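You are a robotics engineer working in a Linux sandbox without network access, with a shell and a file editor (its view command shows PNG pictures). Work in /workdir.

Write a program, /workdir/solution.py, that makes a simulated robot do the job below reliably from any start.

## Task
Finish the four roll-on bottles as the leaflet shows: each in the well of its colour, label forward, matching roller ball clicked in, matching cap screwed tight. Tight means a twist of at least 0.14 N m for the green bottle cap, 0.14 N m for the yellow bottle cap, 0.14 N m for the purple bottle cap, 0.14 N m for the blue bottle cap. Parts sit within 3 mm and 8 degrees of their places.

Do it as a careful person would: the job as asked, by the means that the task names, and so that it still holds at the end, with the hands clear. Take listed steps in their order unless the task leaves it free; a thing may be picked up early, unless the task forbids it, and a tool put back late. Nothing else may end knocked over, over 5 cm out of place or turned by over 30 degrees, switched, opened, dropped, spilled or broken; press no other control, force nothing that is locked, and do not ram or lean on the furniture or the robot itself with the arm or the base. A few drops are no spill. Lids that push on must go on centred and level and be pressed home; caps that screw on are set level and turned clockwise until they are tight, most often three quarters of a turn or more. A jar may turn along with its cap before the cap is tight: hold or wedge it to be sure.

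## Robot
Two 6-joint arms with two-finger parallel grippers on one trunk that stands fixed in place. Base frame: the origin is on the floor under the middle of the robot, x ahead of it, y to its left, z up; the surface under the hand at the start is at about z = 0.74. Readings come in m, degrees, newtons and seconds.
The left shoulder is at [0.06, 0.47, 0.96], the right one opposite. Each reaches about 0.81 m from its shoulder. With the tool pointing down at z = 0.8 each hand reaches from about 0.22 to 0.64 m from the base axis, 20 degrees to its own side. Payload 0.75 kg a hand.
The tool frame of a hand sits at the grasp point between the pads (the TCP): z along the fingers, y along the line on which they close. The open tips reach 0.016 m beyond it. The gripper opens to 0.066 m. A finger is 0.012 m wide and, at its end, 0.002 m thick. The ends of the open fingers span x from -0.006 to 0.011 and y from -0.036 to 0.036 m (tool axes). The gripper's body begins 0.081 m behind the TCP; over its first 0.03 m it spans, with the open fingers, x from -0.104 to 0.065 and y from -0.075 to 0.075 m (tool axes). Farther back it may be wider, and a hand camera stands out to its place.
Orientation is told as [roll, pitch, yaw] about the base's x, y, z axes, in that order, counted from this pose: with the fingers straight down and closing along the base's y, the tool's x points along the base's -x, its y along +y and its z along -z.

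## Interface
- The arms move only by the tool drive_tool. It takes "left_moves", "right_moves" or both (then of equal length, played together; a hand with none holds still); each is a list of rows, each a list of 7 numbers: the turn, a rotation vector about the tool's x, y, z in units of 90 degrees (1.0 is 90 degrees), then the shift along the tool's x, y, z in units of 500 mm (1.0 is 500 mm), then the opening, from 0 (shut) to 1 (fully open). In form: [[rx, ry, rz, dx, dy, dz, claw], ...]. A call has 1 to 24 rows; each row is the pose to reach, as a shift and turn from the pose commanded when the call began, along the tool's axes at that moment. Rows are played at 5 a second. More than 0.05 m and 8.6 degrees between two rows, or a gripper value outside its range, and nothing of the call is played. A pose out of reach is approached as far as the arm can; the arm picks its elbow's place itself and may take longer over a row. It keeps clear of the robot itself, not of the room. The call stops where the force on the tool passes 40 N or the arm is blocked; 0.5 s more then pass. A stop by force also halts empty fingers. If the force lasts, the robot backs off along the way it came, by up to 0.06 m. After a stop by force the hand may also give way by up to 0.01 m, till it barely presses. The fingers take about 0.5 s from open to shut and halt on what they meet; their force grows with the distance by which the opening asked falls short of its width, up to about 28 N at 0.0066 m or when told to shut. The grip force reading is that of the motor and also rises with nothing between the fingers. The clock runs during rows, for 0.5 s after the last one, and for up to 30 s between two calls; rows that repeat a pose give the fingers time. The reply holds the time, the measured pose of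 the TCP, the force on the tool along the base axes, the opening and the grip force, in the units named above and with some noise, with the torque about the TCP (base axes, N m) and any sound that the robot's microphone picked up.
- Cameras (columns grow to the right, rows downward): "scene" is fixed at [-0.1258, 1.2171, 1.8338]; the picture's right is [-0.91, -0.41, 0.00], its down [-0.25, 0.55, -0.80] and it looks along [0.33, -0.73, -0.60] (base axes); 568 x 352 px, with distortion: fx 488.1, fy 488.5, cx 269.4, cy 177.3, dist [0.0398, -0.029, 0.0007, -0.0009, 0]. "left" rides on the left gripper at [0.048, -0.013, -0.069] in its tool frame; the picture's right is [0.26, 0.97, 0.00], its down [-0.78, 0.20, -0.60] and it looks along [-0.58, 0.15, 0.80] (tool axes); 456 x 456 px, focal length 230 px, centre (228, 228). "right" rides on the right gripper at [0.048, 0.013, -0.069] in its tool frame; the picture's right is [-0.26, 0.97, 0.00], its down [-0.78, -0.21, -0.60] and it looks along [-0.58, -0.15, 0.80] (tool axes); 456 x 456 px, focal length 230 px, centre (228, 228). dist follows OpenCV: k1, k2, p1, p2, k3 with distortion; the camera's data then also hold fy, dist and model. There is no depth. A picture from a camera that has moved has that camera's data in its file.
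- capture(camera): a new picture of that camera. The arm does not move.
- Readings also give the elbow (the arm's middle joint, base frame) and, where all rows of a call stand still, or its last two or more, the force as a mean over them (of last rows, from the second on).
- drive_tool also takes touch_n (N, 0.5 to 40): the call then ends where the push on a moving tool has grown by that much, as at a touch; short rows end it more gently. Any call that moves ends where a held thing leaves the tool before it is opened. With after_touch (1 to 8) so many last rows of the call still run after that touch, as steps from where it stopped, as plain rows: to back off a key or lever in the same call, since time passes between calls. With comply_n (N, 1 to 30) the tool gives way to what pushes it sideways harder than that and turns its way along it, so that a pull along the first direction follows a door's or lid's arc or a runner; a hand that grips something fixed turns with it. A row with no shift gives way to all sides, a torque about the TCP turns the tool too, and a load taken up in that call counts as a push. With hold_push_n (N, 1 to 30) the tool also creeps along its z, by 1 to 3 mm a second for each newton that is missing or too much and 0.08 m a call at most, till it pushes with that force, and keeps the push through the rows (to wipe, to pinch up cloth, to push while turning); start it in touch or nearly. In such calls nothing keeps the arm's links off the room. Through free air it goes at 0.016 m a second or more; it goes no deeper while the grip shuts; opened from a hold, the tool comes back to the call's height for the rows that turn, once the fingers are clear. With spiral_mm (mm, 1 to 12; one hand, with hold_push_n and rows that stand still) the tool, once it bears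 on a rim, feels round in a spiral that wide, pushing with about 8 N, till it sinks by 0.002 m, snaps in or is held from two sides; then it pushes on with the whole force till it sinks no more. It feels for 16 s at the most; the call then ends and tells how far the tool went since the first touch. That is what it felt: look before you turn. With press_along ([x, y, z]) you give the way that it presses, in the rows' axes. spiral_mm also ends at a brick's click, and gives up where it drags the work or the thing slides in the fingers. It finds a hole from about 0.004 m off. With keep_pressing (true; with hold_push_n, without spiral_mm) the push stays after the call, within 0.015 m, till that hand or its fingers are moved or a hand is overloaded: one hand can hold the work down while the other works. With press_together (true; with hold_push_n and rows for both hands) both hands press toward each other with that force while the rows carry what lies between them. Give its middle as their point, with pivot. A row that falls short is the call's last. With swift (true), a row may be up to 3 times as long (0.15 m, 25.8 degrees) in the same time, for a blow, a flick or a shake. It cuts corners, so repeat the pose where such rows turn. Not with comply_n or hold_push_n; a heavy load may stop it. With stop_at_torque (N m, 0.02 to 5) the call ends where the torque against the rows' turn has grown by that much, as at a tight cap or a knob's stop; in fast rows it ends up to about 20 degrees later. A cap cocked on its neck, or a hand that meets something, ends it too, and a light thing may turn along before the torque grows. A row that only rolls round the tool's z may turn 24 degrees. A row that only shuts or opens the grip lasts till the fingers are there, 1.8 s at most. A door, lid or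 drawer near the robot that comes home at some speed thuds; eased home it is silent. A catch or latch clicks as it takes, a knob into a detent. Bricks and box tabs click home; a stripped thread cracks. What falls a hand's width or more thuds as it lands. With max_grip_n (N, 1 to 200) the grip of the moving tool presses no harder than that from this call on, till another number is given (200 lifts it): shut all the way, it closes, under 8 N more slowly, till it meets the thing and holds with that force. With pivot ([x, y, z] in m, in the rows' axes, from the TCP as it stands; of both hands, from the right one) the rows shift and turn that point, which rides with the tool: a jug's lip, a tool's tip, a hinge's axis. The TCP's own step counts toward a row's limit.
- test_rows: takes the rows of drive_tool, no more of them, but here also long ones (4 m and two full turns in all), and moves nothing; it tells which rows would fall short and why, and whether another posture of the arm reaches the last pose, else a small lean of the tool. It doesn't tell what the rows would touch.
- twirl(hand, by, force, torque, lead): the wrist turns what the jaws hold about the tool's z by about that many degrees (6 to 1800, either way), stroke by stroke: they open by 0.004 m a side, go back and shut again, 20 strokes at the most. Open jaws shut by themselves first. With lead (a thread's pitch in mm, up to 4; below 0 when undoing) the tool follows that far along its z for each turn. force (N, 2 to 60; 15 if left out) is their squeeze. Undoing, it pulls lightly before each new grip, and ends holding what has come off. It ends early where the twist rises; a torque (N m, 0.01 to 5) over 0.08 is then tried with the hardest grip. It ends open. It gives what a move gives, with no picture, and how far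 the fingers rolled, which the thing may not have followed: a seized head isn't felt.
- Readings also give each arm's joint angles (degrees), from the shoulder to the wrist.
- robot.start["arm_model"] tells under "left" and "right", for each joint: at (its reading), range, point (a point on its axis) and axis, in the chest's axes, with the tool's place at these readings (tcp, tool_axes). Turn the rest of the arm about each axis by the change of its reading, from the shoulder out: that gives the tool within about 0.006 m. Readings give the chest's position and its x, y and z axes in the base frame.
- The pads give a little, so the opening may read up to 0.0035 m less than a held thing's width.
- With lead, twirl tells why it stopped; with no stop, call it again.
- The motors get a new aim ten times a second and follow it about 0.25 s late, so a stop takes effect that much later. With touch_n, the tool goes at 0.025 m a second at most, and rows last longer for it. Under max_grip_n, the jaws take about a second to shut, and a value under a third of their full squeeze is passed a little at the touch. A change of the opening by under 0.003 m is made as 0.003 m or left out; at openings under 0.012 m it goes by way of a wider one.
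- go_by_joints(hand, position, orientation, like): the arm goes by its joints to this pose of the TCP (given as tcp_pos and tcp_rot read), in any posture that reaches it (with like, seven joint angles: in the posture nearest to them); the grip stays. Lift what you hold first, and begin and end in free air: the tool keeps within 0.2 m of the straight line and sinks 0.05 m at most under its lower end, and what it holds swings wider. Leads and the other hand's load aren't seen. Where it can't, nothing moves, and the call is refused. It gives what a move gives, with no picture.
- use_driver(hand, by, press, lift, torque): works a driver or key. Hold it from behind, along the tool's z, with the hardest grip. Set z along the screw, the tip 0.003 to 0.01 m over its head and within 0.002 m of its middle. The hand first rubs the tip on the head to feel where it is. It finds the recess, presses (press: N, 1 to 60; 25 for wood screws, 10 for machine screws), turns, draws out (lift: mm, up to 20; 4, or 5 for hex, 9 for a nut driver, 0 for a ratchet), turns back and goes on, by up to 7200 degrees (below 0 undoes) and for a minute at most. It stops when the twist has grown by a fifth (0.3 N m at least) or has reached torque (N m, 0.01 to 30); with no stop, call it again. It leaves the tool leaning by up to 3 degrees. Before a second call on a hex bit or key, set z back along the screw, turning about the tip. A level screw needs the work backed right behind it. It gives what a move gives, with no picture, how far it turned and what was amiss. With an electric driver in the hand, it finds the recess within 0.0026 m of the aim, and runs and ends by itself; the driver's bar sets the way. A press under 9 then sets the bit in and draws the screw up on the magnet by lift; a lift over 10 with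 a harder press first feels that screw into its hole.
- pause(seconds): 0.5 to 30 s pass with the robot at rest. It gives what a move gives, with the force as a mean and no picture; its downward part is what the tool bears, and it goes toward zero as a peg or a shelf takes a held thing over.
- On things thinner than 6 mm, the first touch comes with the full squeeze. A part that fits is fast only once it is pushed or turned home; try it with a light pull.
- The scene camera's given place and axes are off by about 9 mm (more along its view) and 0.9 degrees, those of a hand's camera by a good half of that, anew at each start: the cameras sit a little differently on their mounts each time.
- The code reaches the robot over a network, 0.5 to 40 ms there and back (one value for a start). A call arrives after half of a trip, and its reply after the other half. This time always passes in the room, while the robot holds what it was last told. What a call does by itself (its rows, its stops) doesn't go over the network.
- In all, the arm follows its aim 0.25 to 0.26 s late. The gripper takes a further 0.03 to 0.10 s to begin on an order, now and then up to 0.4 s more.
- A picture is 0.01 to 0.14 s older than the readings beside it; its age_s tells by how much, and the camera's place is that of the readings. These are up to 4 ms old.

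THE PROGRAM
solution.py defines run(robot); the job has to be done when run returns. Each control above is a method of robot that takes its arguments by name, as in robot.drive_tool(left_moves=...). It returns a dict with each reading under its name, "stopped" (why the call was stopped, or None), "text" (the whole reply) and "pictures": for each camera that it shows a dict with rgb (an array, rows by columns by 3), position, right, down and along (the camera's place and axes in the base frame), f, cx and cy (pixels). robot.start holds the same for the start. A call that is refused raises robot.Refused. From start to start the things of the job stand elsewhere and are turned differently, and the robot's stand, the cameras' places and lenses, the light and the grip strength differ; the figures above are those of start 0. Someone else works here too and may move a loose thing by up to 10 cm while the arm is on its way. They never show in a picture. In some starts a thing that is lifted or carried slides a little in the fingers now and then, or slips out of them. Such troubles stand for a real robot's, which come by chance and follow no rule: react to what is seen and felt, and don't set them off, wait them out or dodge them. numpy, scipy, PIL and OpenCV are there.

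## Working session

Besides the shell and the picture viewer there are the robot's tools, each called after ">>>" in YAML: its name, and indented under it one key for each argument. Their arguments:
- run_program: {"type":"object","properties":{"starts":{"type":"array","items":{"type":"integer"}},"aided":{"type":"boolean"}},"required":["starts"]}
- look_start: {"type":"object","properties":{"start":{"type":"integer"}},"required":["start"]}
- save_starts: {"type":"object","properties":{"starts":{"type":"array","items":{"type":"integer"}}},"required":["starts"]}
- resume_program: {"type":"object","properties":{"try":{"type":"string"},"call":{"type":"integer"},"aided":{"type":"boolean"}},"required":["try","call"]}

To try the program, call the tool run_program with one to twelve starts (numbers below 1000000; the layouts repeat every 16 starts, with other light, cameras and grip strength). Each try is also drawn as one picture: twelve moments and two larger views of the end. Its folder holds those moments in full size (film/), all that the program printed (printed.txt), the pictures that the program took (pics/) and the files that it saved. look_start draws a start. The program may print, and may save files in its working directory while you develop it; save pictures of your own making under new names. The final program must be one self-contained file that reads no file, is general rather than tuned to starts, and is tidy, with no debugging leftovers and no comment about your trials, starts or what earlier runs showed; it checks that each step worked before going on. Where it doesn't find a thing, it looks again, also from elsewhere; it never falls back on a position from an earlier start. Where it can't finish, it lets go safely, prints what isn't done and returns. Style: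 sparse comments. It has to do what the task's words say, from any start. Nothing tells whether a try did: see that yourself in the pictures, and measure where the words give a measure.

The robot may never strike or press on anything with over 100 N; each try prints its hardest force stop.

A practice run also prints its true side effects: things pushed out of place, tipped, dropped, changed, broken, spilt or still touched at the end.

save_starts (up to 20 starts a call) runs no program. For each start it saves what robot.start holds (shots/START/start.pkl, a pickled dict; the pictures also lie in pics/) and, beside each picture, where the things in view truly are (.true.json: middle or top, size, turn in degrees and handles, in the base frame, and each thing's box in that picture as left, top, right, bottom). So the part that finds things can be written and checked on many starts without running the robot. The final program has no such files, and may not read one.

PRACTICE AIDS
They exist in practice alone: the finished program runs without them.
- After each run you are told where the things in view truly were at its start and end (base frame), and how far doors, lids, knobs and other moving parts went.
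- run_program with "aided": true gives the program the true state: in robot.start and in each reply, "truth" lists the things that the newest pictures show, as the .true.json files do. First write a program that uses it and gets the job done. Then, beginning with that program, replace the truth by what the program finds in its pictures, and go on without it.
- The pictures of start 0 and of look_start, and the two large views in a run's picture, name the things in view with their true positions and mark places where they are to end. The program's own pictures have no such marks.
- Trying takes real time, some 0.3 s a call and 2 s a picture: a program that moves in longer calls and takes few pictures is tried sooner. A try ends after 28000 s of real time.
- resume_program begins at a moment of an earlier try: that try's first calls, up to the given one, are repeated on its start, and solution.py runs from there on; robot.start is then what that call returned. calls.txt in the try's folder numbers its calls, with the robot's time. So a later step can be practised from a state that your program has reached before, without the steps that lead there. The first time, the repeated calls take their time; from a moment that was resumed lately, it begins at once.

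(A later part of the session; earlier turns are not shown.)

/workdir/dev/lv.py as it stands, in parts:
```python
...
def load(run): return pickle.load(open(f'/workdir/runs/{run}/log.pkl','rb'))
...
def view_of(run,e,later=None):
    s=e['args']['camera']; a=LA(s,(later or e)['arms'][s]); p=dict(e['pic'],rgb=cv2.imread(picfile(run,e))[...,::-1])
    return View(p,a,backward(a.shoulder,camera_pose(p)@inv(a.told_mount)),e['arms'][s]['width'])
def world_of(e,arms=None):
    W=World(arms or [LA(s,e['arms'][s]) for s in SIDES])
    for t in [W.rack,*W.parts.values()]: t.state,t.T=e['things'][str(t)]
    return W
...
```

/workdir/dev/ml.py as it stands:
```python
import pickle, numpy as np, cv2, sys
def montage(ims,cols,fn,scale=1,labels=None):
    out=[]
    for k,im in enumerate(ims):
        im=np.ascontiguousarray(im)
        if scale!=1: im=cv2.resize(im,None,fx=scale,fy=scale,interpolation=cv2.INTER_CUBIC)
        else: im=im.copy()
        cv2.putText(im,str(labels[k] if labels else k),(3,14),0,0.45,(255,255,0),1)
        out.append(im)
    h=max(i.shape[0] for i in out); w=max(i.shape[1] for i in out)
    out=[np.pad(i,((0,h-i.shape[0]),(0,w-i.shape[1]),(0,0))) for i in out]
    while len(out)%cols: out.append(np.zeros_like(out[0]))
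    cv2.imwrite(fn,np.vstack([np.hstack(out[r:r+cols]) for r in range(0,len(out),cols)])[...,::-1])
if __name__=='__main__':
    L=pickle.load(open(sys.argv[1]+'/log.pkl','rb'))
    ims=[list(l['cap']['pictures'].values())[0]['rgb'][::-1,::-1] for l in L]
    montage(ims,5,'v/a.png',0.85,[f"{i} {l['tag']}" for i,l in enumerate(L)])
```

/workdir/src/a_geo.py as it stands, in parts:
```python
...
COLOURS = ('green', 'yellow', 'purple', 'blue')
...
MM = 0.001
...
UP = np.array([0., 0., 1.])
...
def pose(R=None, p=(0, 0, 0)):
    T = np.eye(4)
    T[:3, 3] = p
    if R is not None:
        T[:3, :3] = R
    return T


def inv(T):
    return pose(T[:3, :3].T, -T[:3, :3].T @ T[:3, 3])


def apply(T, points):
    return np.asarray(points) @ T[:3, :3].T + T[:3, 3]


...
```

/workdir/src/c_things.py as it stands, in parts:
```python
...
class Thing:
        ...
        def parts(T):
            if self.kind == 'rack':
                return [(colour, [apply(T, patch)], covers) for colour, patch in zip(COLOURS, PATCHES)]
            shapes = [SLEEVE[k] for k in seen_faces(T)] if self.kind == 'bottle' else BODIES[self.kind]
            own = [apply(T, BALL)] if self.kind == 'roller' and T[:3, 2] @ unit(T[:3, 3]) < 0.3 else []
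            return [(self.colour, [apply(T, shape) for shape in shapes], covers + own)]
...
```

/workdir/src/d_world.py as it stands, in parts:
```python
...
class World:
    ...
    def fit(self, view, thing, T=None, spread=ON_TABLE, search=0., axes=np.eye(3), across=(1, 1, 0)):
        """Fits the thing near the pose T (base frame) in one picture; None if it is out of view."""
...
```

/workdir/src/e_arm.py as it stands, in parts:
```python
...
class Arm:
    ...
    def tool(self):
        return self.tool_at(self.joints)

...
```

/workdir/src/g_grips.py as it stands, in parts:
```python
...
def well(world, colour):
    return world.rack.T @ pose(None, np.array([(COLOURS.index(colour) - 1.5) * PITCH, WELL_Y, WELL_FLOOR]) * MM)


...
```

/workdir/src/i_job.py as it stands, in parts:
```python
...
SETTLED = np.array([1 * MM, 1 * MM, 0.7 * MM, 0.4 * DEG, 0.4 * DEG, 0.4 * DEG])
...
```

```bash
cd /workdir && cat src/i_job.py; echo ------; cat dev/b6.py; echo -----; cat dev/b7.py; echo ----; cat dev/b8.py; echo ----; cat dev/z_dev.py dev/mk.py dev/ed.py dev/crop.py dev/lv.py dev/mv.py
```

```text
# ---------------------------------------------------------------- the job

ENTRY = {'bottle': (RACK_TOP - WELL_FLOOR) * MM, 'roller': 7.9 * MM, 'cap': 26 * MM}
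SETTLED = np.array([1 * MM, 1 * MM, 0.7 * MM, 0.4 * DEG, 0.4 * DEG, 0.4 * DEG])
NUDGES = np.vstack([np.zeros((2, 3)), lathe((1.4, 0), n=6)[[0, 3, 1, 4, 2, 5]], lathe((2.6, 0), n=8)])


class Job(Hands):
    def make_room(self):
        """Moves parts into the open that the bottles would box in."""
        for thing in self.world.known():
            if thing.kind in LYING and boxed_in(self.world, thing):
                planner = Planner(self.world, thing)
                _, choice = planner.by_way_of_spot(np.zeros(len(planner.ways)), 0, np.inf)
                if choice:
                    arm, grip, spot = choice
                    self.take(arm, thing, grip)
                    self.put_down(arm, spot)

    def hover(self, arm):
        """Holds the thing over its seat and measures both there; returns the seat."""
        world, thing = self.world, arm.held
        base = world.rack if thing.kind == 'bottle' else world.parts['bottle', thing.colour]
        for _ in range(4):
            grasp = arm.grasp
            cost, seat = seating(world, thing, arm, grasp, above_seat(world, thing))
            if cost > 9:
                break
            self.travel(arm, shifted(seat @ inv(grasp), (ENTRY[thing.kind] + 0.024) * UP))
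            view = arm.look()
            self.feel_in_hand(arm, view)
            if norm(untwist(inv(grasp) @ arm.grasp)[3:]) < 4 * DEG:
                fit = world.fit(view, base, spread=SETTLED)
                if fit and fit.good > 0.6 and fit.seen > 40:
                    print('   local', thing, (apply(fit.pose @ inv(base.T), seat[:3, 3]) - seat[:3, 3]) / MM, fit.good, fit.seen)
                    return pose(seat[:3, :3], apply(fit.pose @ inv(base.T), seat[:3, 3]))
                print('   no local', thing, fit and (fit.good, fit.seen))
                return seat
        raise Trouble(f'the {thing} sits askew in the fingers')

    def line_up(self, arm, seat):
        """Brings the held thing down to just above its opening, until it is right over it."""
        for gap in (16, 10, 6, 5, 4, 3.5, 3):
            arm.move(shifted(seat @ inv(arm.grasp), (ENTRY[arm.held.kind] + gap * MM) * UP), 0.04, learn=True)
            print('   gap', gap, (arm.tool @ arm.grasp - seat)[:3, 3] / MM - [0, 0, ENTRY[arm.held.kind] / MM + gap])
            if gap <= 6 and norm((arm.tool @ arm.grasp - seat)[:2, 3]) < 0.6 * MM:
                return

    def sink(self, arm, seat, heights):
        """Lowers the held thing through the heights (mm) until it is held up; returns how high it then is."""
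        for height in heights:
            arm.move(shifted(seat @ inv(arm.grasp), height * MM * UP), 0.03)
            above = (arm.tool @ arm.grasp - seat)[2, 3]
            print('   sink', height, (arm.tool @ arm.grasp - seat)[:3, 3] / MM, arm.force)
            if above > (height + 3.2) * MM:
                break
        return above

    def wiggle(self, arm, seat, height):
        tool = shifted(seat @ inv(arm.grasp), height * UP)
        path = [pose(rot_z(1.5 * DEG * np.sin(2.5 * a)) @ tool[:3, :3], tool[:3, 3] + rot_z(a)[:, 0] * (1 + a / 5) * MM)
                for a in np.arange(14) * np.pi / 4]
        arm.follow([arm.joints_for(T) for T in path + [tool]])
        print('   wiggle', (arm.tool @ arm.grasp - seat)[:3, 3] / MM, arm.force)

    def set_bottle(self, bottle):
        arm = self.fetch(bottle)
        for nudge in NUDGES[1:6]:
            seat = shifted(self.hover(arm), nudge)
            self.line_up(arm, seat)
            above = self.sink(arm, seat, (20, 16, 11, 5, 0))
            if above > 4 * MM:
                self.wiggle(arm, seat, above - 5 * MM)
                above = self.sink(arm, seat, [h for h in (20, 16, 11, 5, 0) if h * MM < above - 4 * MM])
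            if above < 4 * MM:
                self.let_go(arm)
                bottle.state, bottle.T = 'fitted', well(self.world, bottle.colour)
                return
        raise Trouble(f'the {bottle} does not go into its well')

    def set_roller(self, roller):
        arm = self.fetch(roller)
        for nudge in NUDGES:
            seat = shifted(self.hover(arm), nudge)
            self.line_up(arm, seat)
            arm.look()
            if self.sink(arm, seat, (7, 3, 0)) < 4.3 * MM:
                tool = arm.tool
                for push in (10, 14, 18, 22, 26, 30):
                    arm.press(tool, push, seat[:3, 3])
                    print('   press', push, (arm.tool @ arm.grasp - seat)[:3, 3] / MM, arm.force)
                    if arm.heard('snap'):
                        arm.move(arm.tool, 0.03)
                        self.let_go(arm)
                        roller.state, roller.T = 'fitted', seats(self.world, roller)[0]
                        return
        raise Trouble(f'the {roller} does not click in')

    def set_cap(self, cap):
        arm = self.fetch(cap)
        for nudge in NUDGES[:8]:
            seat = shifted(self.hover(arm), nudge)
            self.line_up(arm, seat)
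            arm.look()
            if self.sink(arm, seat, (22, 17, 12, 7, 3, 0)) < 4 * MM:
                self.let_go(arm)
                cap.state, cap.T = 'fitted', seats(self.world, cap)[0]
                return
        raise Trouble(f'the {cap} does not go onto its bottle')
------

def body(job):
    W=job.world
    job.survey(); mark(job,'survey')
    for t in W.parts.values():
        if t.state=='lost': print('lost',t)
    job.make_room()
    for kind in ('bottle','roller','cap'):
        for c in COLOURS:
            t=W.parts[kind,c]
            getattr(job,'set_'+kind)(t); job.busy.look()
            print(t,tr(job,{'bottle':'%s roll-on bottle','cap':'%s bottle cap','roller':'%s roller ball insert'}[kind]%c))
            mark(job,str(t))
    job.park()
-----

def turning_pose(top,yaw,lean):
    R=facing(yaw,lean)
    return pose(R,top-8*MM*UP-R@[PAD,0,5*MM])
def strokes(W,cap):
    top=cap.place+16.5*MM*UP; O=above_seat(W,cap); best=(0,None)
    for arm,lean in itertools.product(W.arms,np.radians([0,10,20,30,40,-10,-20,-30,-40])):
        yaws=heading(top-arm.shoulder)+(lean<0)*np.pi+np.arange(150,-151,-10)*DEG
        run=[]
        for yaw in yaws:
            T=turning_pose(top,yaw,lean); c=posture_cost(arm,T,.025)
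            if c<3: c+=O.cost(T,.037)
            if c<3 and (not run or abs(arm.joints_for(T)-q).max()<25*DEG): run=(run+[(yaw,c)])[-19:]
            else: run=[]
            q=arm.joints_for(T)
            if len(run)>3:
                score=(len(run)-1)/(1+abs(lean)/(10*DEG))/(1+np.mean([c for _,c in run]))
                if score>best[0]: best=(score,(arm,lean,run[0][0],run[-1][0]))
    return best[1]
def gauge(arm):
    aim=backward(arm.shoulder,arm.aim)
    return 'lag',((aim-arm.joints)/DEG).round(2),'Tz %.2f Tt %.2f'%(arm.torque[2],-arm.torque@arm.read[:3,2]),'F',arm.force,'w %.1f'%(arm.width/MM)
def screw(job,c,grip,limit,chunk=20):
    W=job.world; cap=W.parts['cap',c]; arm,lean,a,b=strokes(W,cap); print(c,arm.side,lean/DEG,a/DEG,b/DEG)
    top=cap.place+16.5*MM*UP; turned=0
    P=lambda y,d=0: turning_pose(top-(turned/(2*np.pi)*2.7*MM+d)*UP,y,lean)
    arm.opening=.037; job.travel(arm,shifted(P(a),.03*UP)); arm.move(shifted(P(a),.015*UP),learn=True)
    for k in range(20):
        arm.move(P(a),.04,learn=True); arm.open_to(0,1,max_grip_n=grip)
        y=a
        while y>b+1e-6:
            d=min(y-b,(chunk if turned>700*DEG else 90)*DEG); path=[]
            for s in range(int(np.ceil(d/(5*DEG)))):
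                dd=d/np.ceil(d/(5*DEG)); y-=dd; turned+=dd; path.append(arm.joints_for(P(y,1*MM)))
            arm.follow(path,rest=2)
            print('  #%d %4.0f'%(job.robot.n,turned/DEG),(arm.tool-P(y))[:3,3]/MM,*gauge(arm),(tr(job,c+' bottle cap') or '  ')[:3],(tr(job,'bottle rack') or '  ')[:2])
            if abs(backward(arm.shoulder,arm.aim)-arm.joints)[5]>limit*DEG or turned>1300*DEG or arm.heard('crack'): return arm,P,y,b
        arm.open_to(.037,1); arm.follow([arm.joints_for(P(y)) for y in np.linspace(b,a,int((a-b)/(7*DEG))+1)])
def body(job):
    for c in ('green','blue'):
        arm,P,y,b=screw(job,c,200,2.0); mark(job,c+' tight')
        arm.move(arm.tool); arm.open_to(.037,1); arm.look(); arm.move(shifted(arm.tool,.04*UP))
        print(tr(job,c+' bottle cap'),tr(job,c+' roll-on bottle'))
----

def turning_pose(top,yaw,lean):
    R=facing(yaw,lean)
    return pose(R,top-8*MM*UP-R@[PAD,0,5*MM])
def strokes(W,cap):
    top=cap.place+16.5*MM*UP; O=above_seat(W,cap); best=(0,None)
    for arm,lean in itertools.product(W.arms,np.radians([0,10,20,30,40,-10,-20,-30,-40])):
        yaws=heading(top-arm.shoulder)+(lean<0)*np.pi+np.arange(150,-151,-10)*DEG
        run=[]
        for yaw in yaws:
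            T=turning_pose(top,yaw,lean); c=posture_cost(arm,T,.025)
            if c<3: c+=O.cost(T,.037)
            if c<3 and (not run or abs(arm.joints_for(T)-q).max()<25*DEG): run=(run+[(yaw,c)])[-19:]
            else: run=[]
            q=arm.joints_for(T)
            if len(run)>3:
                score=(len(run)-1)/(1+abs(lean)/(10*DEG))/(1+np.mean([c for _,c in run]))
                if score>best[0]: best=(score,(arm,lean,run[0][0],run[-1][0]))
    return best[1]
def gauge(arm):
    aim=backward(arm.shoulder,arm.aim)
    return 'lag',((aim-arm.joints)/DEG).round(2),'Tz %.2f Tt %.2f'%(arm.torque[2],-arm.torque@arm.read[:3,2]),'F',arm.force,'w %.1f'%(arm.width/MM)
def screw(job,c,grip,limit,chunk=20):
    W=job.world; cap=W.parts['cap',c]; arm,lean,a,b=strokes(W,cap); print(c,arm.side,lean/DEG,a/DEG,b/DEG)
    top=cap.place+16.5*MM*UP; turned=0
    P=lambda y,d=0: turning_pose(top-(turned/(2*np.pi)*2.7*MM+d)*UP,y,lean)
    arm.opening=.037; job.travel(arm,shifted(P(a),.03*UP)); arm.move(shifted(P(a),.015*UP),learn=True)
    for k in range(20):
        arm.move(P(a),.04,learn=True); arm.open_to(0,1,max_grip_n=grip)
        y=a
        while y>b+1e-6:
            d=min(y-b,(chunk if turned>700*DEG else 90)*DEG); path=[]
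            for s in range(int(np.ceil(d/(5*DEG)))):
                dd=d/np.ceil(d/(5*DEG)); y-=dd; turned+=dd; path.append(arm.joints_for(P(y,1*MM)))
            arm.follow(path,rest=2)
            print('  #%d %4.0f'%(job.robot.n,turned/DEG),(arm.tool-P(y))[:3,3]/MM,*gauge(arm),(tr(job,c+' bottle cap') or '  ')[:3],(tr(job,'bottle rack') or '  ')[:2])
            if abs(backward(arm.shoulder,arm.aim)-arm.joints)[5]>limit*DEG or turned>1300*DEG or arm.heard('crack'): return arm,P,y,b
        arm.open_to(.037,1); arm.follow([arm.joints_for(P(y)) for y in np.linspace(b,a,int((a-b)/(7*DEG))+1)])

def rel(job,c):
    a,b=tr(job,c+' bottle cap'),tr(job,c+' roll-on bottle'); return 'rel',wrap(a[1]-b[1],360),'z',a[0][2],'tilt',a[2],'b',b[1]
def probe(job,c,plan,z0=0):
    W=job.world; cap=W.parts['cap',c]; arm,lean,a,b=strokes(W,cap); print(c,arm.side,lean/DEG)
    top=cap.place+16.5*MM*UP-z0*UP
    P=lambda y,d=0: turning_pose(top-d*UP,y,lean)
    arm.opening=.037; job.travel(arm,shifted(P(a),.03*UP)); arm.move(shifted(P(a),.015*UP),learn=True); turned=0
    for grip,chunks in plan:
        arm.move(P(a,turned),.04,learn=True); arm.open_to(0,1,max_grip_n=grip); y=a; print(' grip',grip,arm.reply[arm.side+'_grasp_force'])
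        for d in chunks:
            n=int(np.ceil(d/5)); path=[]
            for s in range(n):
                y-=d/n*DEG; turned+=(not z0)*d/n/360*2.7*MM; path.append(arm.joints_for(P(y,turned+1*MM)))
            arm.follow(path,rest=2); g=gauge(arm)
            print('   %3.0f'%((a-y)/DEG),'lag %.1f'%g[1][5],g[2],*rel(job,c))
        arm.open_to(.037,1); arm.follow([arm.joints_for(P(y,turned)) for y in np.linspace(y,a,int((a-y)/(7*DEG))+2)]); print('   free',*rel(job,c))
    arm.move(shifted(arm.tool,.04*UP))
def body(job):
    arm=job.busy; arm.move(arm.tool); arm.open_to(.037,1); arm.move(shifted(arm.tool,.04*UP))
    probe(job,'blue',[(g,[15,15,15]) for g in (14,20,200)],.0054)
    probe(job,'yellow',[(20,[175])]*4+[(20,[4]*9+[15,15])]+[(g,[15,15]) for g in (12,16,24)]+[(200,[30,60,60])])
----
# ---- dev only
import pickle, time, sys, traceback, os, copy
class Spy:
    def __init__(s,robot): s.r=robot; s.n=0; s.start=robot.start; s.Refused=robot.Refused; s.log=[]; s.truth={}; s.job=None; s.note(robot.start)
    def note(s,r):
        for t in r.get('truth') or []: s.truth[t['name']]=t
    def __getattr__(s,name):
        f=getattr(s.r,name)
        def call(**k):
            s.n+=1; fr=[f'{x.name}:{x.lineno}' for x in traceback.extract_stack()[:-1] if 'solution' in x.filename or x.filename==__file__][1:]
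            try: r=f(**k)
            except s.Refused as e:
                print('REFUSED',s.n,name,e); s.n-=1; raise
            s.note(r); e=dict(n=s.n,name=name,args=k,stack=fr,reply={a:b for a,b in r.items() if a not in('pictures',)})
            if name=='capture':
                e['pic']={a:b for a,b in r['pictures'][k['camera']].items() if a!='rgb'}
            if s.job is not None:
                e['things']={str(t):(t.state,t.T) for t in [s.job.world.rack,*s.job.world.parts.values()]}
                e['arms']={a.side:dict(goal=a.goal,grasp=a.grasp,held=str(a.held) if a.held else None,width=a.width,trim=a.trim,joints=a.joints,errors=a.errors,mount=a.mount,told=a.told_mount,way=a.way) for a in s.job.arms}
            s.log.append(e)
            if r.get('stopped') or 'sound' in r['text'].lower() or VERBOSE: print('   #%d'%s.n,name,fr[-3:],'|',' ; '.join(l for l in r['text'].split('\n') if not l.startswith(('left_','right_','chest','time_s','left joints','right joints'))))
            return r
        return call
VERBOSE=False
def _state(o): return {k:v for k,v in o.__dict__.items() if k not in('robot','reply')}
def freeze(job):
    W=job.world; th=[W.rack,*W.parts.values()]
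    return dict(arms=[{**_state(a),'held':th.index(a.held) if a.held else None} for a in job.arms],things=[dict(t.__dict__) for t in th],room=dict(W.room.__dict__),
                job={k:(job.arms.index(v) if k=='busy' and v else v) for k,v in job.__dict__.items() if k not in('robot','arms','world')})
def thaw(S,robot,cls):
    job=cls.__new__(cls); job.robot=robot; job.arms=[Arm.__new__(Arm) for _ in 'lr']; W=job.world=World(job.arms); th=[W.rack,*W.parts.values()]
    for t,d in zip(th,S['things']): t.__dict__.update(d)
    for a,d in zip(job.arms,S['arms']): a.__dict__.update(d); a.robot=robot; a.held=None if d['held'] is None else th[d['held']]
    W.room=Room.__new__(Room); W.room.__dict__.update(S['room']); job.__dict__.update(S['job']); job.busy=None if S['job']['busy'] is None else job.arms[S['job']['busy']]
    return job
def mark(job,tag):
    s=job.robot; print('== %s call %d t %.0f cpu %.0f'%(tag,s.n,s.log[-1]['reply'].get('time_s',0) if s.log else 0,time.process_time()))
    pickle.dump(dict(freeze(job),n=s.n),open('state_%d.pkl'%s.n,'wb'))
def dev(robot,body,resume=None):
    s=Spy(robot); np.set_printoptions(precision=1,suppress=True,linewidth=200)
    try:
        if resume:
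            S=pickle.loads(resume); s.n=S['n']; job=thaw(S,s,Job)
        else: job=Job(s)
        s.job=job; body(job)
    except Exception: traceback.print_exc(file=sys.stdout)
    finally: pickle.dump(s.log,open('log.pkl','wb'))
def tr(job,name):
    t=job.robot.truth.get(name); return t and (t['centre'],t['yaw'],t['tilt'],t['foot_top_z'])
def show(job,arm,tag,ref):
    T=arm.tool@arm.grasp if arm.held else arm.tool
    print(tag,'#%d'%job.robot.n,'d',(T[:3,3]-ref[:3,3])/MM,'r',Rotation.from_matrix(T[:3,:3]@ref[:3,:3].T).as_rotvec()/DEG,'F',arm.force,'T',(arm.torque*100).round(),'w %.1f'%(arm.width/MM))
import sys,glob,base64,zlib
# mk.py body.py [state.pkl]
s=''.join(open(f).read() for f in sorted(glob.glob('/workdir/src/[a-x]_*.py')))+open('/workdir/dev/z_dev.py').read()+open(sys.argv[1]).read()
if len(sys.argv)>2: s+='\nimport base64,zlib\nRESUME=zlib.decompress(base64.b64decode(%r))\n'%base64.b64encode(zlib.compress(open(sys.argv[2],'rb').read()))
else: s+='\nRESUME=None\n'
s+='def run(robot): dev(robot,body,RESUME)\n'
open('/workdir/solution.py','w').write(s); compile(s,'solution.py','exec')
def sub(f,a,b):
    f='/workdir/src/'+f; s=open(f).read(); assert s.count(a)==1,(f,a,s.count(a)); open(f,'w').write(s.replace(a,b))
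def between(f,a,b,new):
    f='/workdir/src/'+f; s=open(f).read(); i=s.index(a); j=s.index(b,i) if b else len(s); open(f,'w').write(s[:i]+new+s[j:])
# crop.py run size n1 n2 ... : zoomed crops about the held thing or the TCP, plain and with overlay
exec(open('/workdir/dev/lv.py').read().split("if __name__")[0])
run=sys.argv[1]; h=int(sys.argv[2]); L=load(run); ims=[]; lab=[]; k=max(2,int(round(225/h)))
for i,e in enumerate(L):
    if e['name']=='capture' and str(e['n']) in sys.argv[3:]:
        v=view_of(run,e); c=v.project(apply(inv(v.arm.mount),[0,0,.014])); c=np.clip(c,h,456-h).astype(int)
        o=overlay(run,e,L[min(i+1,len(L)-1)],k)[::-1,::-1]; p=cv2.resize(((v.rgb/255)**.75*255).astype('u1'),None,fx=k,fy=k,interpolation=cv2.INTER_CUBIC)
        for im in (p,o): ims.append(im[(c[1]-h)*k:(c[1]+h)*k,(c[0]-h)*k:(c[0]+h)*k][::-1,::-1]); lab.append(e['n'])
montage(ims,4,'/workdir/v/a.png',1,lab)
# lv.py run from to [p]  : lists calls; with p draws the pictures
exec(open('/workdir/dev/off.py').read())
import os
class LA(Arm):
    def __init__(s,side,d): s.side=side; s.shoulder=np.array([.06,.47*SIDES[side],.96]); s.errors=d['errors']; s.mount=d['mount']; s.told_mount=d['told']; s.grasp=d['grasp']; s.held=None; s.goal=d['goal']; s.width=d['width']; s.joints=d['joints']
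def load(run): return pickle.load(open(f'/workdir/runs/{run}/log.pkl','rb'))
_F={}
def picfile(run,e):
    if run not in _F:
        fs=sorted(glob.glob(f"/workdir/runs/{run}/pics/*_*.png"),key=lambda f:int(os.path.basename(f).split('_')[0])); caps=[x['n'] for x in load(run) if x['name']=='capture']; _F[run]=dict(zip(caps,fs[len(fs)-len(caps):]))
    return _F[run][e['n']]
def view_of(run,e,later=None):
    s=e['args']['camera']; a=LA(s,(later or e)['arms'][s]); p=dict(e['pic'],rgb=cv2.imread(picfile(run,e))[...,::-1])
    return View(p,a,backward(a.shoulder,camera_pose(p)@inv(a.told_mount)),e['arms'][s]['width'])
def world_of(e,arms=None):
    W=World(arms or [LA(s,e['arms'][s]) for s in SIDES])
    for t in [W.rack,*W.parts.values()]: t.state,t.T=e['things'][str(t)]
    return W
def side_of(e): return e['args'].get('hand') or e['args'].get('camera') or ('left' if 'left_moves' in e['args'] else 'right')
def overlay(run,e,nxt,k=2):
    v=view_of(run,e); W=world_of(nxt); im=None; d=nxt['arms'][v.arm.side]
    for t in W.known():
        T=v.tool@d['grasp'] if d['held']==str(t) else t.T
        sh=PATCHES if t.kind=='rack' else BODIES[t.kind]
        im=draw(v,[apply(inv(v.camera)@T,s) for s in sh],(255,0,0) if t.state!='held' else (0,255,255),im,k)
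    return im[::-1,::-1]
def full(run,n):
    L=load(run); e=[x for x in L if x['n']==n][0]; W=world_of(e); S=pickle.load(open(sorted(glob.glob(f'/workdir/runs/{run}/state_*.pkl'))[0],'rb'))
    W.room=Room.__new__(Room); W.room.__dict__.update(S['room'])
    for a in W.arms:
        h=e['arms'][a.side]['held']; a.held=[t for t in W.parts.values() if str(t)==h][0] if h else None
    return W,e
if __name__=='__main__':
    run=sys.argv[1]; L=load(run); a,b=int(sys.argv[2]),int(sys.argv[3]); ims=[]; lab=[]; np.set_printoptions(precision=1)
    for i,e in enumerate(L):
        if not a<=e['n']<=b: continue
        s=side_of(e); r=e['reply']; st='/'.join(x.split(':')[0] for x in e['stack'][2:] if not x.startswith(('play','follow','call')))
        if e['name']=='capture':
            if 'p' not in sys.argv[4:]: print(e['n'],'LOOK',s,st)
            else: ims.append(overlay(run,e,L[min(i+1,len(L)-1)])); lab.append('%d %s'%(e['n'],st[-40:]))
        elif 'p' not in sys.argv[4:]:
            A=LA(s,e['arms'][s]); A.note(r); G=A.tool_at(A.goal); T=A.tool
            print(e['n'],s[0],st[-44:],len(e['args'].get(s+'_moves',[])),'t%.0f'%r['time_s'],'p',(T[:3,3]-[0,0,TABLE])/MM,'err',(T-G)[:3,3]/MM,'%.1f'%(norm(untwist(inv(G)@T)[3:])/DEG),'F',A.force,'Tz %.2f'%A.torque[2],'w%.1f'%(A.width/MM),'g%.0f'%r[s+'_grasp_force'],r['stopped'] or '')
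    if ims:
        n=len(ims); cols=2 if n<=4 else 3 if n<=9 else 4 if n<=16 else 5
        montage(ims,cols,'/workdir/v/a.png',min(1,1800/cols/912),lab)
# mv.py run : when did things truly move (aided runs), while not held
exec(open('/workdir/dev/lv.py').read().split("if __name__")[0])
for run in sys.argv[1:]:
    L=load(run); last={}; print(run)
    for e in L:
        for t in e['reply'].get('truth') or []:
            c=np.array(t['centre']); p=last.get(t['name'])
            mine=[k for k in e['things'] if t['name']==('bottle rack' if k=='rack' else NAME[k.split()[1]]%k.split()[0])]
            st=e['things'][mine[0]][0] if mine else 'other'
            if p and norm(c-p[0])>.004 and st!='held' and p[2]!='held': print('  ',t['name'],'between',p[1],e['n'],p[0],c,t['yaw'],t['tilt'],st)
            last[t['name']]=(c,e['n'],st)
```

```bash
cd /workdir && ls runs/013_start3 runs/015_start3 runs/013_start3/film | head -80; cat dev/off.py; cat dev/truth.py | head -30; python3 -c "
import json
for t in json.load(open('shots/0/pics/000_scene.true.json')) if __import__('os').path.exists('shots/0/pics/000_scene.true.json') else []: print(t)
" | head -30; ls shots shots/0 shots/0/pics; nproc; free -g
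```

```text
runs/013_start3:
calls.txt
film
film.png
log.pkl
pics
printed.txt
solution.py
state_122.pkl
state_144.pkl
state_206.pkl
state_245.pkl
state_270.pkl
state_318.pkl
state_355.pkl
state_403.pkl
state_48.pkl
state_483.pkl
state_526.pkl
state_580.pkl
state_92.pkl

runs/013_start3/film:
00_0s.png
01_37s.png
02_63s.png
03_115s.png
04_145s.png
05_207s.png
06_266s.png
07_372s.png
08_468s.png
09_648s.png
10_761s.png
11_873s.png

runs/015_start3:
calls.txt
film
film.png
log.pkl
printed.txt
solution.py
import pickle,sys,glob,time,json
sys.path.insert(0,'/workdir/dev')
from ml import montage
for f in sorted(glob.glob('/workdir/src/[a-y]_*.py')): exec(compile(open(f).read(),f,'exec'))
np.set_printoptions(precision=2,suppress=True,linewidth=220)
def draw(view,shapes,col=(255,0,0),im=None,k=3):
    if im is None: im=cv2.resize(view.rgb.astype('u1'),None,fx=k,fy=k,interpolation=cv2.INTER_CUBIC)
    for X in shapes:
        if X[:,2].min()>.002: cv2.polylines(im,[np.round(((Hull(view,X).uv+.5)*k-.5)*16).astype(np.int32)],True,col,1,cv2.LINE_AA,4)
    return im
NAME={'bottle':'%s roll-on bottle','cap':'%s bottle cap','roller':'%s roller ball insert'}
def tname(t): return 'bottle rack' if t.kind=='rack' else NAME[t.kind]%t.colour
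STARTS=[0,1,2,3,5,6,7,9,10,12,14,15]
def told(p): return pose(Rotation.from_matrix(np.column_stack([p['right'],p['down'],p['along']])).as_matrix(),p['position'])
class FakeArm:
    def __init__(s,side,start):
        s.side=side; s.shoulder=np.array([.06,.47*SIDES[side],.96]); s.mount=MOUNTS[side]; s.errors=np.zeros(18)
        rd=pose(Rotation.from_euler('xyz',start[side+'_tcp_rot'],degrees=True).as_matrix()@DOWN,start[side+'_tcp_pos']); s.told=inv(rd)@told(start['pictures'][side])
    def tool_at(s,q,extra=0):
        e=s.errors+extra
        return shifted(twist(e[6:12])@forward(np.zeros(3),q+e[:6])[0]@twist(e[12:]),s.shoulder)
    def view(a,p): return View(p,a,backward(a.shoulder,told(p)@inv(a.told)))
def survey(st):
    L=pickle.load(open(f'runs/007_start{st}/log.pkl','rb')); start=L.pop()['start']; TR={t['name']:t for l in L for t in l['cap']['truth']}
    arms=[FakeArm(s,start) for s in SIDES]; V=[]
    for a in arms:
        v=[a.view(l['cap']['pictures'][a.side]) for l in L if l['side']==a.side]; a.mount,g=find_mount(v,a.side); V+=v
    return World(arms),V,TR
def loaded(st):
    W,V,TR=survey(st); a,t=pickle.load(open(f'dev/w{st}.pkl','rb'))
    for arm,(e,m) in zip(W.arms,a): arm.errors,arm.mount=e,m
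    for th,x in zip([W.rack,*W.parts.values()],t): th.T,th.state,th.clues=x
    return W,V,TR
import json,glob
for i in range(16):
    d={}
    for f in glob.glob(f'shots/{i}/pics/*.true.json'):
        for t in json.load(open(f))['things']: d[t['name']]=t
    print('---',i)
    for n in sorted(d,key=lambda n:n.split()[::-1]):
        t=d[n]; print(f"  {n:28s}",t['centre'],t['size'],t['yaw'],t['tilt'],t['foot_top_z'],{k:v for k,v in t.items() if k not in('name','centre','size','yaw','tilt','foot_top_z','box')} or '')
time_s
things
shots:
0
1
10
11
12
13
14
15
2
3
4
5
6
7
8
9

shots/0:
pics
start.pkl

shots/0/pics:
000_left.json
000_left.png
000_left.true.json
000_right.json
000_right.png
000_right.true.json
000_scene.json
000_scene.png
000_scene.true.json
2
               total        used        free      shared  buff/cache   available
Mem:               3           0           3           0           0           3
Swap:              0           0           0
```

View /workdir/start0/pics/000_scene.png

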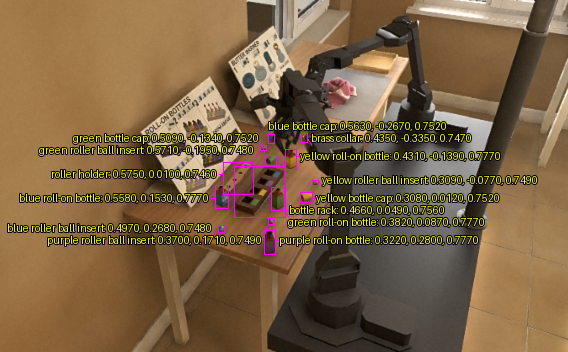

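View /workdir/runs/013_start3/film.png

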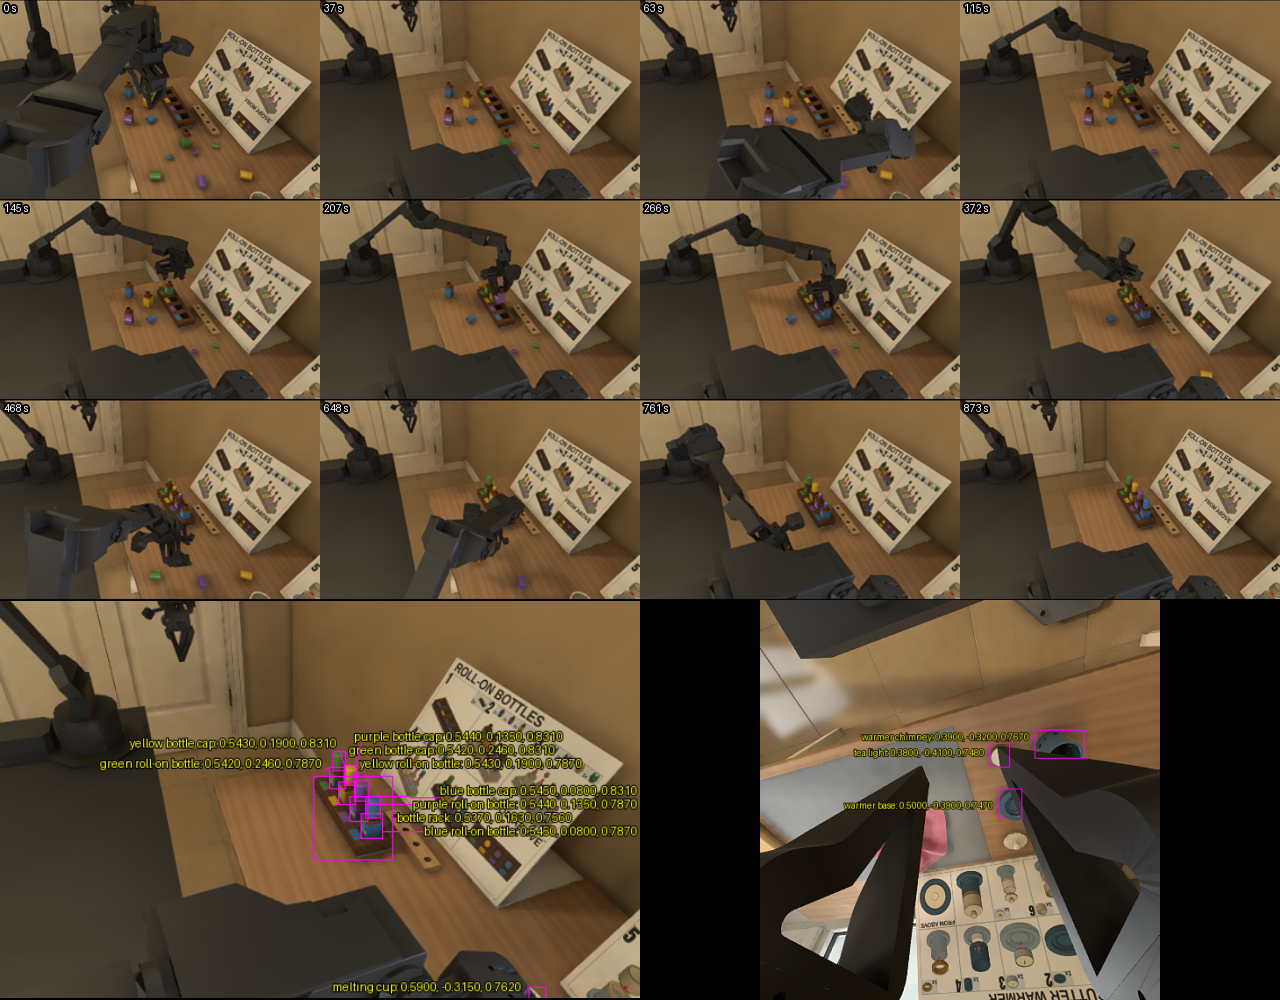

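```bash
cd /workdir && cat runs/015_start3/printed.txt | cut -c1-150 | head -80; python3 - <<'E'
import json
d=json.load(open('shots/0/pics/000_scene.true.json'))
for t in d['things']: print(t)
E
```

```text
blue left 20.0
 grip 14 12.6
    15 lag 0.4 Tz 0.18 Tt 0.12 rel -15.0 z 0.826 tilt 0 b -92.0
    30 lag 1.2 Tz 0.20 Tt 0.15 rel -17.0 z 0.826 tilt 0 b -92.0
    45 lag 0.8 Tz 0.18 Tt 0.13 rel -19.0 z 0.826 tilt 0 b -92.0
   free rel -19.0 z 0.826 tilt 0 b -91.0
 grip 20 18.6
    15 lag 1.5 Tz 0.28 Tt 0.22 rel -24.0 z 0.826 tilt 0 b -92.0
    30 lag 0.4 Tz 0.13 Tt 0.08 rel -24.0 z 0.825 tilt 0 b -92.0
    45 lag 1.2 Tz 0.26 Tt 0.20 rel -24.0 z 0.826 tilt 0 b -92.0
   free rel -23.0 z 0.825 tilt 0 b -92.0
 grip 200 32.0
    15 lag 2.7 Tz 0.47 Tt 0.41 rel -24.0 z 0.826 tilt 0 b -92.0
    30 lag 1.8 Tz 0.27 Tt 0.22 rel -24.0 z 0.826 tilt 0 b -92.0
    45 lag 2.3 Tz 0.43 Tt 0.37 rel -24.0 z 0.826 tilt 0 b -92.0
   free rel -23.0 z 0.825 tilt 0 b -92.0
yellow left 0.0
 grip 20 18.7
   175 lag 1.9 Tz 0.05 Tt 0.05 rel 122.0 z 0.834 tilt 3 b -89.0
   free rel 123.0 z 0.83 tilt 0 b -90.0
 grip 20 19.2
   175 lag 1.9 Tz 0.01 Tt 0.02 rel -51.0 z 0.829 tilt 1 b -91.0
   free rel -50.0 z 0.829 tilt 0 b -91.0
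 grip 20 18.6
   175 lag 2.1 Tz 0.06 Tt 0.07 rel 134.0 z 0.827 tilt 0 b -91.0
   free rel 135.0 z 0.827 tilt 0 b -91.0
 grip 20 18.3
   175 lag 2.5 Tz 0.01 Tt 0.01 rel -39.0 z 0.827 tilt 0 b -92.0
   free rel -39.0 z 0.826 tilt 0 b -91.0
 grip 20 18.5
     4 lag 2.4 Tz 0.09 Tt 0.09 rel -42.0 z 0.826 tilt 1 b -91.0
     8 lag 2.8 Tz 0.12 Tt 0.12 rel -45.0 z 0.826 tilt 1 b -92.0
    12 lag 2.9 Tz 0.21 Tt 0.21 rel -48.0 z 0.826 tilt 1 b -92.0
    16 lag 2.6 Tz 0.15 Tt 0.15 rel -52.0 z 0.826 tilt 0 b -92.0
    20 lag 2.6 Tz 0.15 Tt 0.15 rel -52.0 z 0.826 tilt 0 b -92.0
    24 lag 2.7 Tz 0.13 Tt 0.13 rel -52.0 z 0.826 tilt 0 b -92.0
    28 lag 2.9 Tz 0.19 Tt 0.19 rel -52.0 z 0.826 tilt 0 b -92.0
    32 lag 3.1 Tz 0.22 Tt 0.22 rel -55.0 z 0.826 tilt 0 b -92.0
    36 lag 3.1 Tz 0.21 Tt 0.21 rel -58.0 z 0.826 tilt 0 b -92.0
    51 lag 3.7 Tz 0.32 Tt 0.32 rel -65.0 z 0.826 tilt 0 b -92.0
    66 lag 3.0 Tz 0.18 Tt 0.18 rel -65.0 z 0.826 tilt 0 b -92.0
   free rel -65.0 z 0.825 tilt 0 b -92.0
 grip 12 9.1
    15 lag 2.4 Tz 0.12 Tt 0.12 rel -65.0 z 0.826 tilt 0 b -92.0
    30 lag 2.1 Tz 0.11 Tt 0.11 rel -65.0 z 0.825 tilt 0 b -92.0
   free rel -65.0 z 0.825 tilt 0 b -92.0
 grip 16 14.5
    15 lag 3.2 Tz 0.25 Tt 0.25 rel -65.0 z 0.826 tilt 0 b -92.0
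    30 lag 2.5 Tz 0.12 Tt 0.12 rel -65.0 z 0.825 tilt 0 b -92.0
   free rel -65.0 z 0.825 tilt 0 b -92.0
 grip 24 21.3
    15 lag 3.7 Tz 0.28 Tt 0.28 rel -65.0 z 0.826 tilt 0 b -92.0
    30 lag 3.0 Tz 0.22 Tt 0.22 rel -65.0 z 0.826 tilt 0 b -92.0
   free rel -65.0 z 0.825 tilt 0 b -92.0
 grip 200 31.8
    30 lag 4.1 Tz 0.36 Tt 0.36 rel -66.0 z 0.826 tilt 0 b -92.0
    90 lag 4.1 Tz 0.40 Tt 0.40 rel -66.0 z 0.826 tilt 0 b -92.0
   150 lag 4.3 Tz 0.42 Tt 0.42 rel -66.0 z 0.826 tilt 1 b -92.0
   free rel -66.0 z 0.825 tilt 0 b -91.0
{'name': 'bottle rack', 'centre': [0.466, 0.049, 0.756], 'size': [0.236, 0.076, 0.032], 'yaw': -91.0, 'tilt': 0, 'foot_top_z': [0.74, 0.772], 'box': [234, 166, 285, 217]}
{'name': 'green roll-on bottle', 'centre': [0.382, 0.087, 0.777], 'size': [0.03, 0.03, 0.074], 'yaw': -26.0, 'tilt': 0, 'foot_top_z': [0.74, 0.814], 'box': [271, 187, 284, 210]}
{'name': 'yellow roll-on bottle', 'centre': [0.431, -0.139, 0.777], 'size': [0.03, 0.03, 0.074], 'yaw': 155.0, 'tilt': 0, 'foot_top_z': [0.74, 0.814], 'box': [285, 149, 296, 169]}
{'name': 'purple roll-on bottle', 'centre': [0.322, 0.28, 0.777], 'size': [0.03, 0.03, 0.074], 'yaw': 37.0, 'tilt': 0, 'foot_top_z': [0.74, 0.814], 'box': [264, 230, 275, 254]}
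{'name': 'blue roll-on bottle', 'centre': [0.558, 0.153, 0.777], 'size': [0.03, 0.03, 0.074], 'yaw': -100.0, 'tilt': 0, 'foot_top_z': [0.74, 0.814], 'box': [215, 185, 228, 208]}
{'name': 'green roller ball insert', 'centre': [0.571, -0.195, 0.748], 'size': [0.018, 0.018, 0.023], 'yaw': -18.0, 'tilt': 95, 'foot_top_z': [0.737, 0.76], 'box': [260, 145, 266, 150]}
{'name': 'green bottle cap', 'centre': [0.509, -0.134, 0.752], 'size': [0.025, 0.025, 0.033], 'yaw': 77.0, 'tilt': 90, 'foot_top_z': [0.74, 0.765], 'box': [265, 155, 276, 165]}
{'name': 'yellow roller ball insert', 'centre': [0.309, -0.077, 0.749], 'size': [0.018, 0.018, 0.023], 'yaw': -117.0, 'tilt': 95, 'foot_top_z': [0.739, 0.758], 'box': [312, 180, 318, 185]}
{'name': 'yellow bottle cap', 'centre': [0.308, 0.012, 0.752], 'size': [0.025, 0.025, 0.033], 'yaw': 50.0, 'tilt': 90, 'foot_top_z': [0.74, 0.765], 'box': [300, 192, 312, 202]}
{'name': 'purple roller ball insert', 'centre': [0.37, 0.171, 0.749], 'size': [0.018, 0.018, 0.023], 'yaw': -48.0, 'tilt': 95, 'foot_top_z': [0.739, 0.758], 'box': [268, 218, 274, 224]}
{'name': 'purple bottle cap', 'centre': [0.331, -0.264, 0.752], 'size': [0.025, 0.025, 0.033], 'yaw': -41.0, 'tilt': 90, 'foot_top_z': [0.74, 0.765]}
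{'name': 'blue roller ball insert', 'centre': [0.497, 0.268, 0.748], 'size': [0.018, 0.018, 0.023], 'yaw': -138.0, 'tilt': 95, 'foot_top_z': [0.737, 0.76], 'box': [218, 225, 224, 232]}
{'name': 'blue bottle cap', 'centre': [0.563, -0.267, 0.752], 'size': [0.025, 0.025, 0.033], 'yaw': 157.0, 'tilt': 90, 'foot_top_z': [0.74, 0.765], 'box': [268, 134, 274, 143]}
{'name': 'roller holder', 'centre': [0.575, 0.01, 0.746], 'size': [0.172, 0.032, 0.012], 'yaw': -90.0, 'tilt': 0, 'foot_top_z': [0.74, 0.752], 'box': [223, 162, 253, 194]}
{'name': 'brass collar', 'centre': [0.435, -0.335, 0.747], 'size': [0.058, 0.058, 0.015], 'yaw': -90.0, 'tilt': 0, 'foot_top_z': [0.74, 0.755], 'box': [301, 133, 307, 142]}
{'name': 'warmer chimney', 'centre': [0.34, -0.37, 0.767], 'size': [0.058, 0.058, 0.055], 'yaw': -90.0, 'tilt': 0, 'foot_top_z': [0.74, 0.795]}
```

```bash
cd /workdir && cat > dev/t31.py <<'E'
exec(open('/workdir/dev/lv.py').read().split("if __name__")[0])
np.set_printoptions(precision=1)
for run in sys.argv[1:]:
    L=load(run); print(run)
    for i,e in enumerate(L):
        if e['name']=='capture' and any(x.startswith('hover') for x in e['stack']):
            nxt=L[min(i+1,len(L)-1)]; v=view_of(run,e); W=world_of(nxt); d=nxt['arms'][v.arm.side]
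            th=[t for t in W.parts.values() if str(t)==d['held']]
            if not th: continue
            th=th[0]; th.T=v.tool@d['grasp']; seat=well(W,th.colour)[:3,3]+UP*(.03 if th.kind=='bottle' else .074); out=[]
            for b in [W.rack]+[W.parts['bottle',c] for c in COLOURS]:
                if b.kind=='bottle' and b.state!='fitted': continue
                f=W.fit(v,b,spread=SETTLED)
                if f and f.seen>15: out.append('%s %.2f %3.0f %s'%((b.colour or 'R')[0],f.good,f.seen,(apply(f.pose@inv(b.T),seat)-seat)/MM))
            print(' ',e['n'],th,'|',' | '.join(out))
E
python3 dev/t31.py 013_start3 013_start0 013_start5 013_start7 013_start2 013_start1 | cut -c1-190
```

```text
013_start3
  59 green bottle | 
  68 green bottle | R 1.00 291 [-0.2  0.1 -0.3]
  78 green bottle | 
  106 yellow bottle | R 1.00 272 [-0.2  0.2 -0.4]
  133 purple bottle | R 1.00 330 [ 0.1 -0.  -0.1]
  156 blue bottle | R 1.00 279 [-0.3  0.3  0.1]
  170 blue bottle | R 1.00 291 [-0.1  0.1 -0. ]
  183 blue bottle | R 1.00 286 [-0.3  0.1  0.5]
  195 blue bottle | R 1.00 291 [-0.3  0.2  0.1]
  232 green roller | y 0.67  59 [-0.9  0.2 -0.2]
  257 yellow roller | g 0.84 139 [ 0.1  0.2 -0.4]
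  298 purple roller | g 0.91  56 [-0.4 -0.1 -0.7] | y 0.92 234 [-0.3 -0.3 -0.8] | p 0.83 138 [-1.5  0.9 -0.6]
  305 purple roller | y 0.92 239 [ 0.  -0.5 -0.3]
  331 blue roller | R 0.99 195 [-0.1  0.7  0.5] | y 0.85  56 [0.  0.7 1. ] | p 0.84  94 [-0.8  1.   0.8]
  343 blue roller | R 0.99 197 [0.1 0.8 0.2] | g 0.66  21 [-0.1  0.  -0. ] | y 0.84  57 [0.1 0.5 0.7] | p 0.84  93 [-0.7  0.8  0.7]
  390 green cap | R 0.99 154 [ 0.2  0.3 -0.3]
  455 yellow cap | R 0.94 146 [ 0.   0.5 -0.3]
  466 yellow cap | R 0.99 154 [ 0.   0.2 -0.2]
  513 purple cap | R 1.00 156 [-0.1  0.1 -0.3] | g 0.66  36 [-0.4  0.   0.1]
  554 blue cap | R 1.00 112 [-0.4  0.3 -0.1]
  563 blue cap | R 1.00 112 [-0.3  0.1 -0.1]
013_start0
  58 green bottle | R 1.00 163 [-0.2 -0.5 -0.4]
013_start5
  75 green bottle | R 0.99 211 [-0.1  0.  -0.4]
  118 yellow bottle | R 1.00 476 [-0.1  0.2 -0.1] | g 0.91 127 [ 0.1 -0.5 -0.2]
  129 yellow bottle | R 0.99 468 [ 0.2  0.2 -0. ] | g 0.92 129 [ 0.4 -0.5 -0.1]
  154 purple bottle | R 0.99 519 [ 0.3 -0.1 -0.2] | g 0.89  85 [ 0.5 -0.7 -0.1] | y 0.93 130 [ 0.3 -0.4 -0.1]
  176 blue bottle | 
  188 blue bottle | 
  198 blue bottle | 
  212 blue bottle | 
  220 blue bottle | 
  247 green roller | R 1.00 114 [ 0.1 -0.2 -0.1]
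  287 yellow roller | g 0.91 176 [-0.6  0.6 -0.1]
  305 yellow roller | g 0.93 169 [-1.4  1.8 -0.2]
  307 yellow roller | g 0.94 176 [-1.8  1.4 -0.1] | y 0.88  30 [-1.1  1.8 -0. ]
013_start7
013_start2
  60 green bottle | R 1.00 541 [ 0.  -0.4 -0. ]
  85 yellow bottle | R 1.00 321 [-0.1 -0.2  0.1]
  109 purple bottle | R 1.00 301 [-0.2 -0.3  0.2] | g 0.66  18 [ 0.4 -0.3 -0.3]
  137 blue bottle | R 0.99 255 [-0.4 -0.2  0.4]
  150 blue bottle | R 1.00 238 [-0.4 -0.3  0.6]
  178 green roller | y 0.60  80 [ 0.3 -0.1 -0.1] | p 0.85  66 [ 0.2 -0.4  0.6] | b 0.74  26 [-2.8  0.4 -0.1]
  231 yellow roller | g 0.91 205 [ 0.4 -0.  -0.1] | y 0.80 200 [-0.6  0.   0.5]
  249 yellow roller | 
  251 yellow roller | 
  270 yellow roller | 
  288 yellow roller | 
  305 yellow roller | 
  324 yellow roller | 
  339 yellow roller | 
  358 yellow roller | 
  376 yellow roller | 
  392 yellow roller | 
  408 yellow roller | 
  427 yellow roller | 
  444 yellow roller | 
  463 yellow roller | 
  478 yellow roller | 
  493 yellow roller | 
013_start1
  58 green bottle | R 1.00 215 [-0.1 -0.9 -0.3]
  83 yellow bottle | R 1.00 230 [-0.2 -0.8  0.1]
  99 yellow bottle | R 1.00 228 [-0.4 -0.7  0. ]
  113 yellow bottle | R 0.99 230 [-0.2 -0.6  0.1]
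  129 yellow bottle | R 0.99 227 [-0.4 -0.5  0. ]
  145 yellow bottle | R 1.00 230 [-0.4 -0.6  0.1]
  189 purple bottle | R 1.00 305 [-0.3  0.1  0.4] | g 0.72  22 [-0.3  0.4  0.3]
  199 purple bottle | R 1.00 306 [-0.3  0.2  0.1] | g 0.73  22 [-0.4  0.2  0.2]
  208 purple bottle | R 1.00 305 [-0.3  0.1  0.1] | g 0.51  18 [-0.1  0.2  0.2]
  248 blue bottle | R 1.00 194 [0.1 0.1 0.3]
  273 green roller | 
  302 yellow roller | g 0.86 146 [ 1.  -0.4 -0.4]
  342 purple roller | y 0.85 167 [ 0.1 -0.3 -0.5]
  371 blue roller | 
  401 green cap | R 1.00  84 [-0.7  0.2 -0.2]
  408 green cap | R 1.00  82 [-0.8  0.2 -0.1]
  415 green cap | R 1.00  86 [-0.7  0.1 -0.1]
  426 green cap | R 1.00  88 [-0.7  0.3 -0.2]
  437 green cap | R 1.00  80 [-0.5  0.5 -0.1]
  448 green cap | R 1.00  80 [-0.8  0.3 -0.1]
  455 green cap | R 1.00  88 [-0.7  0.1 -0.1]
  466 green cap | R 1.00  82 [-0.8  0.1 -0.1]
```

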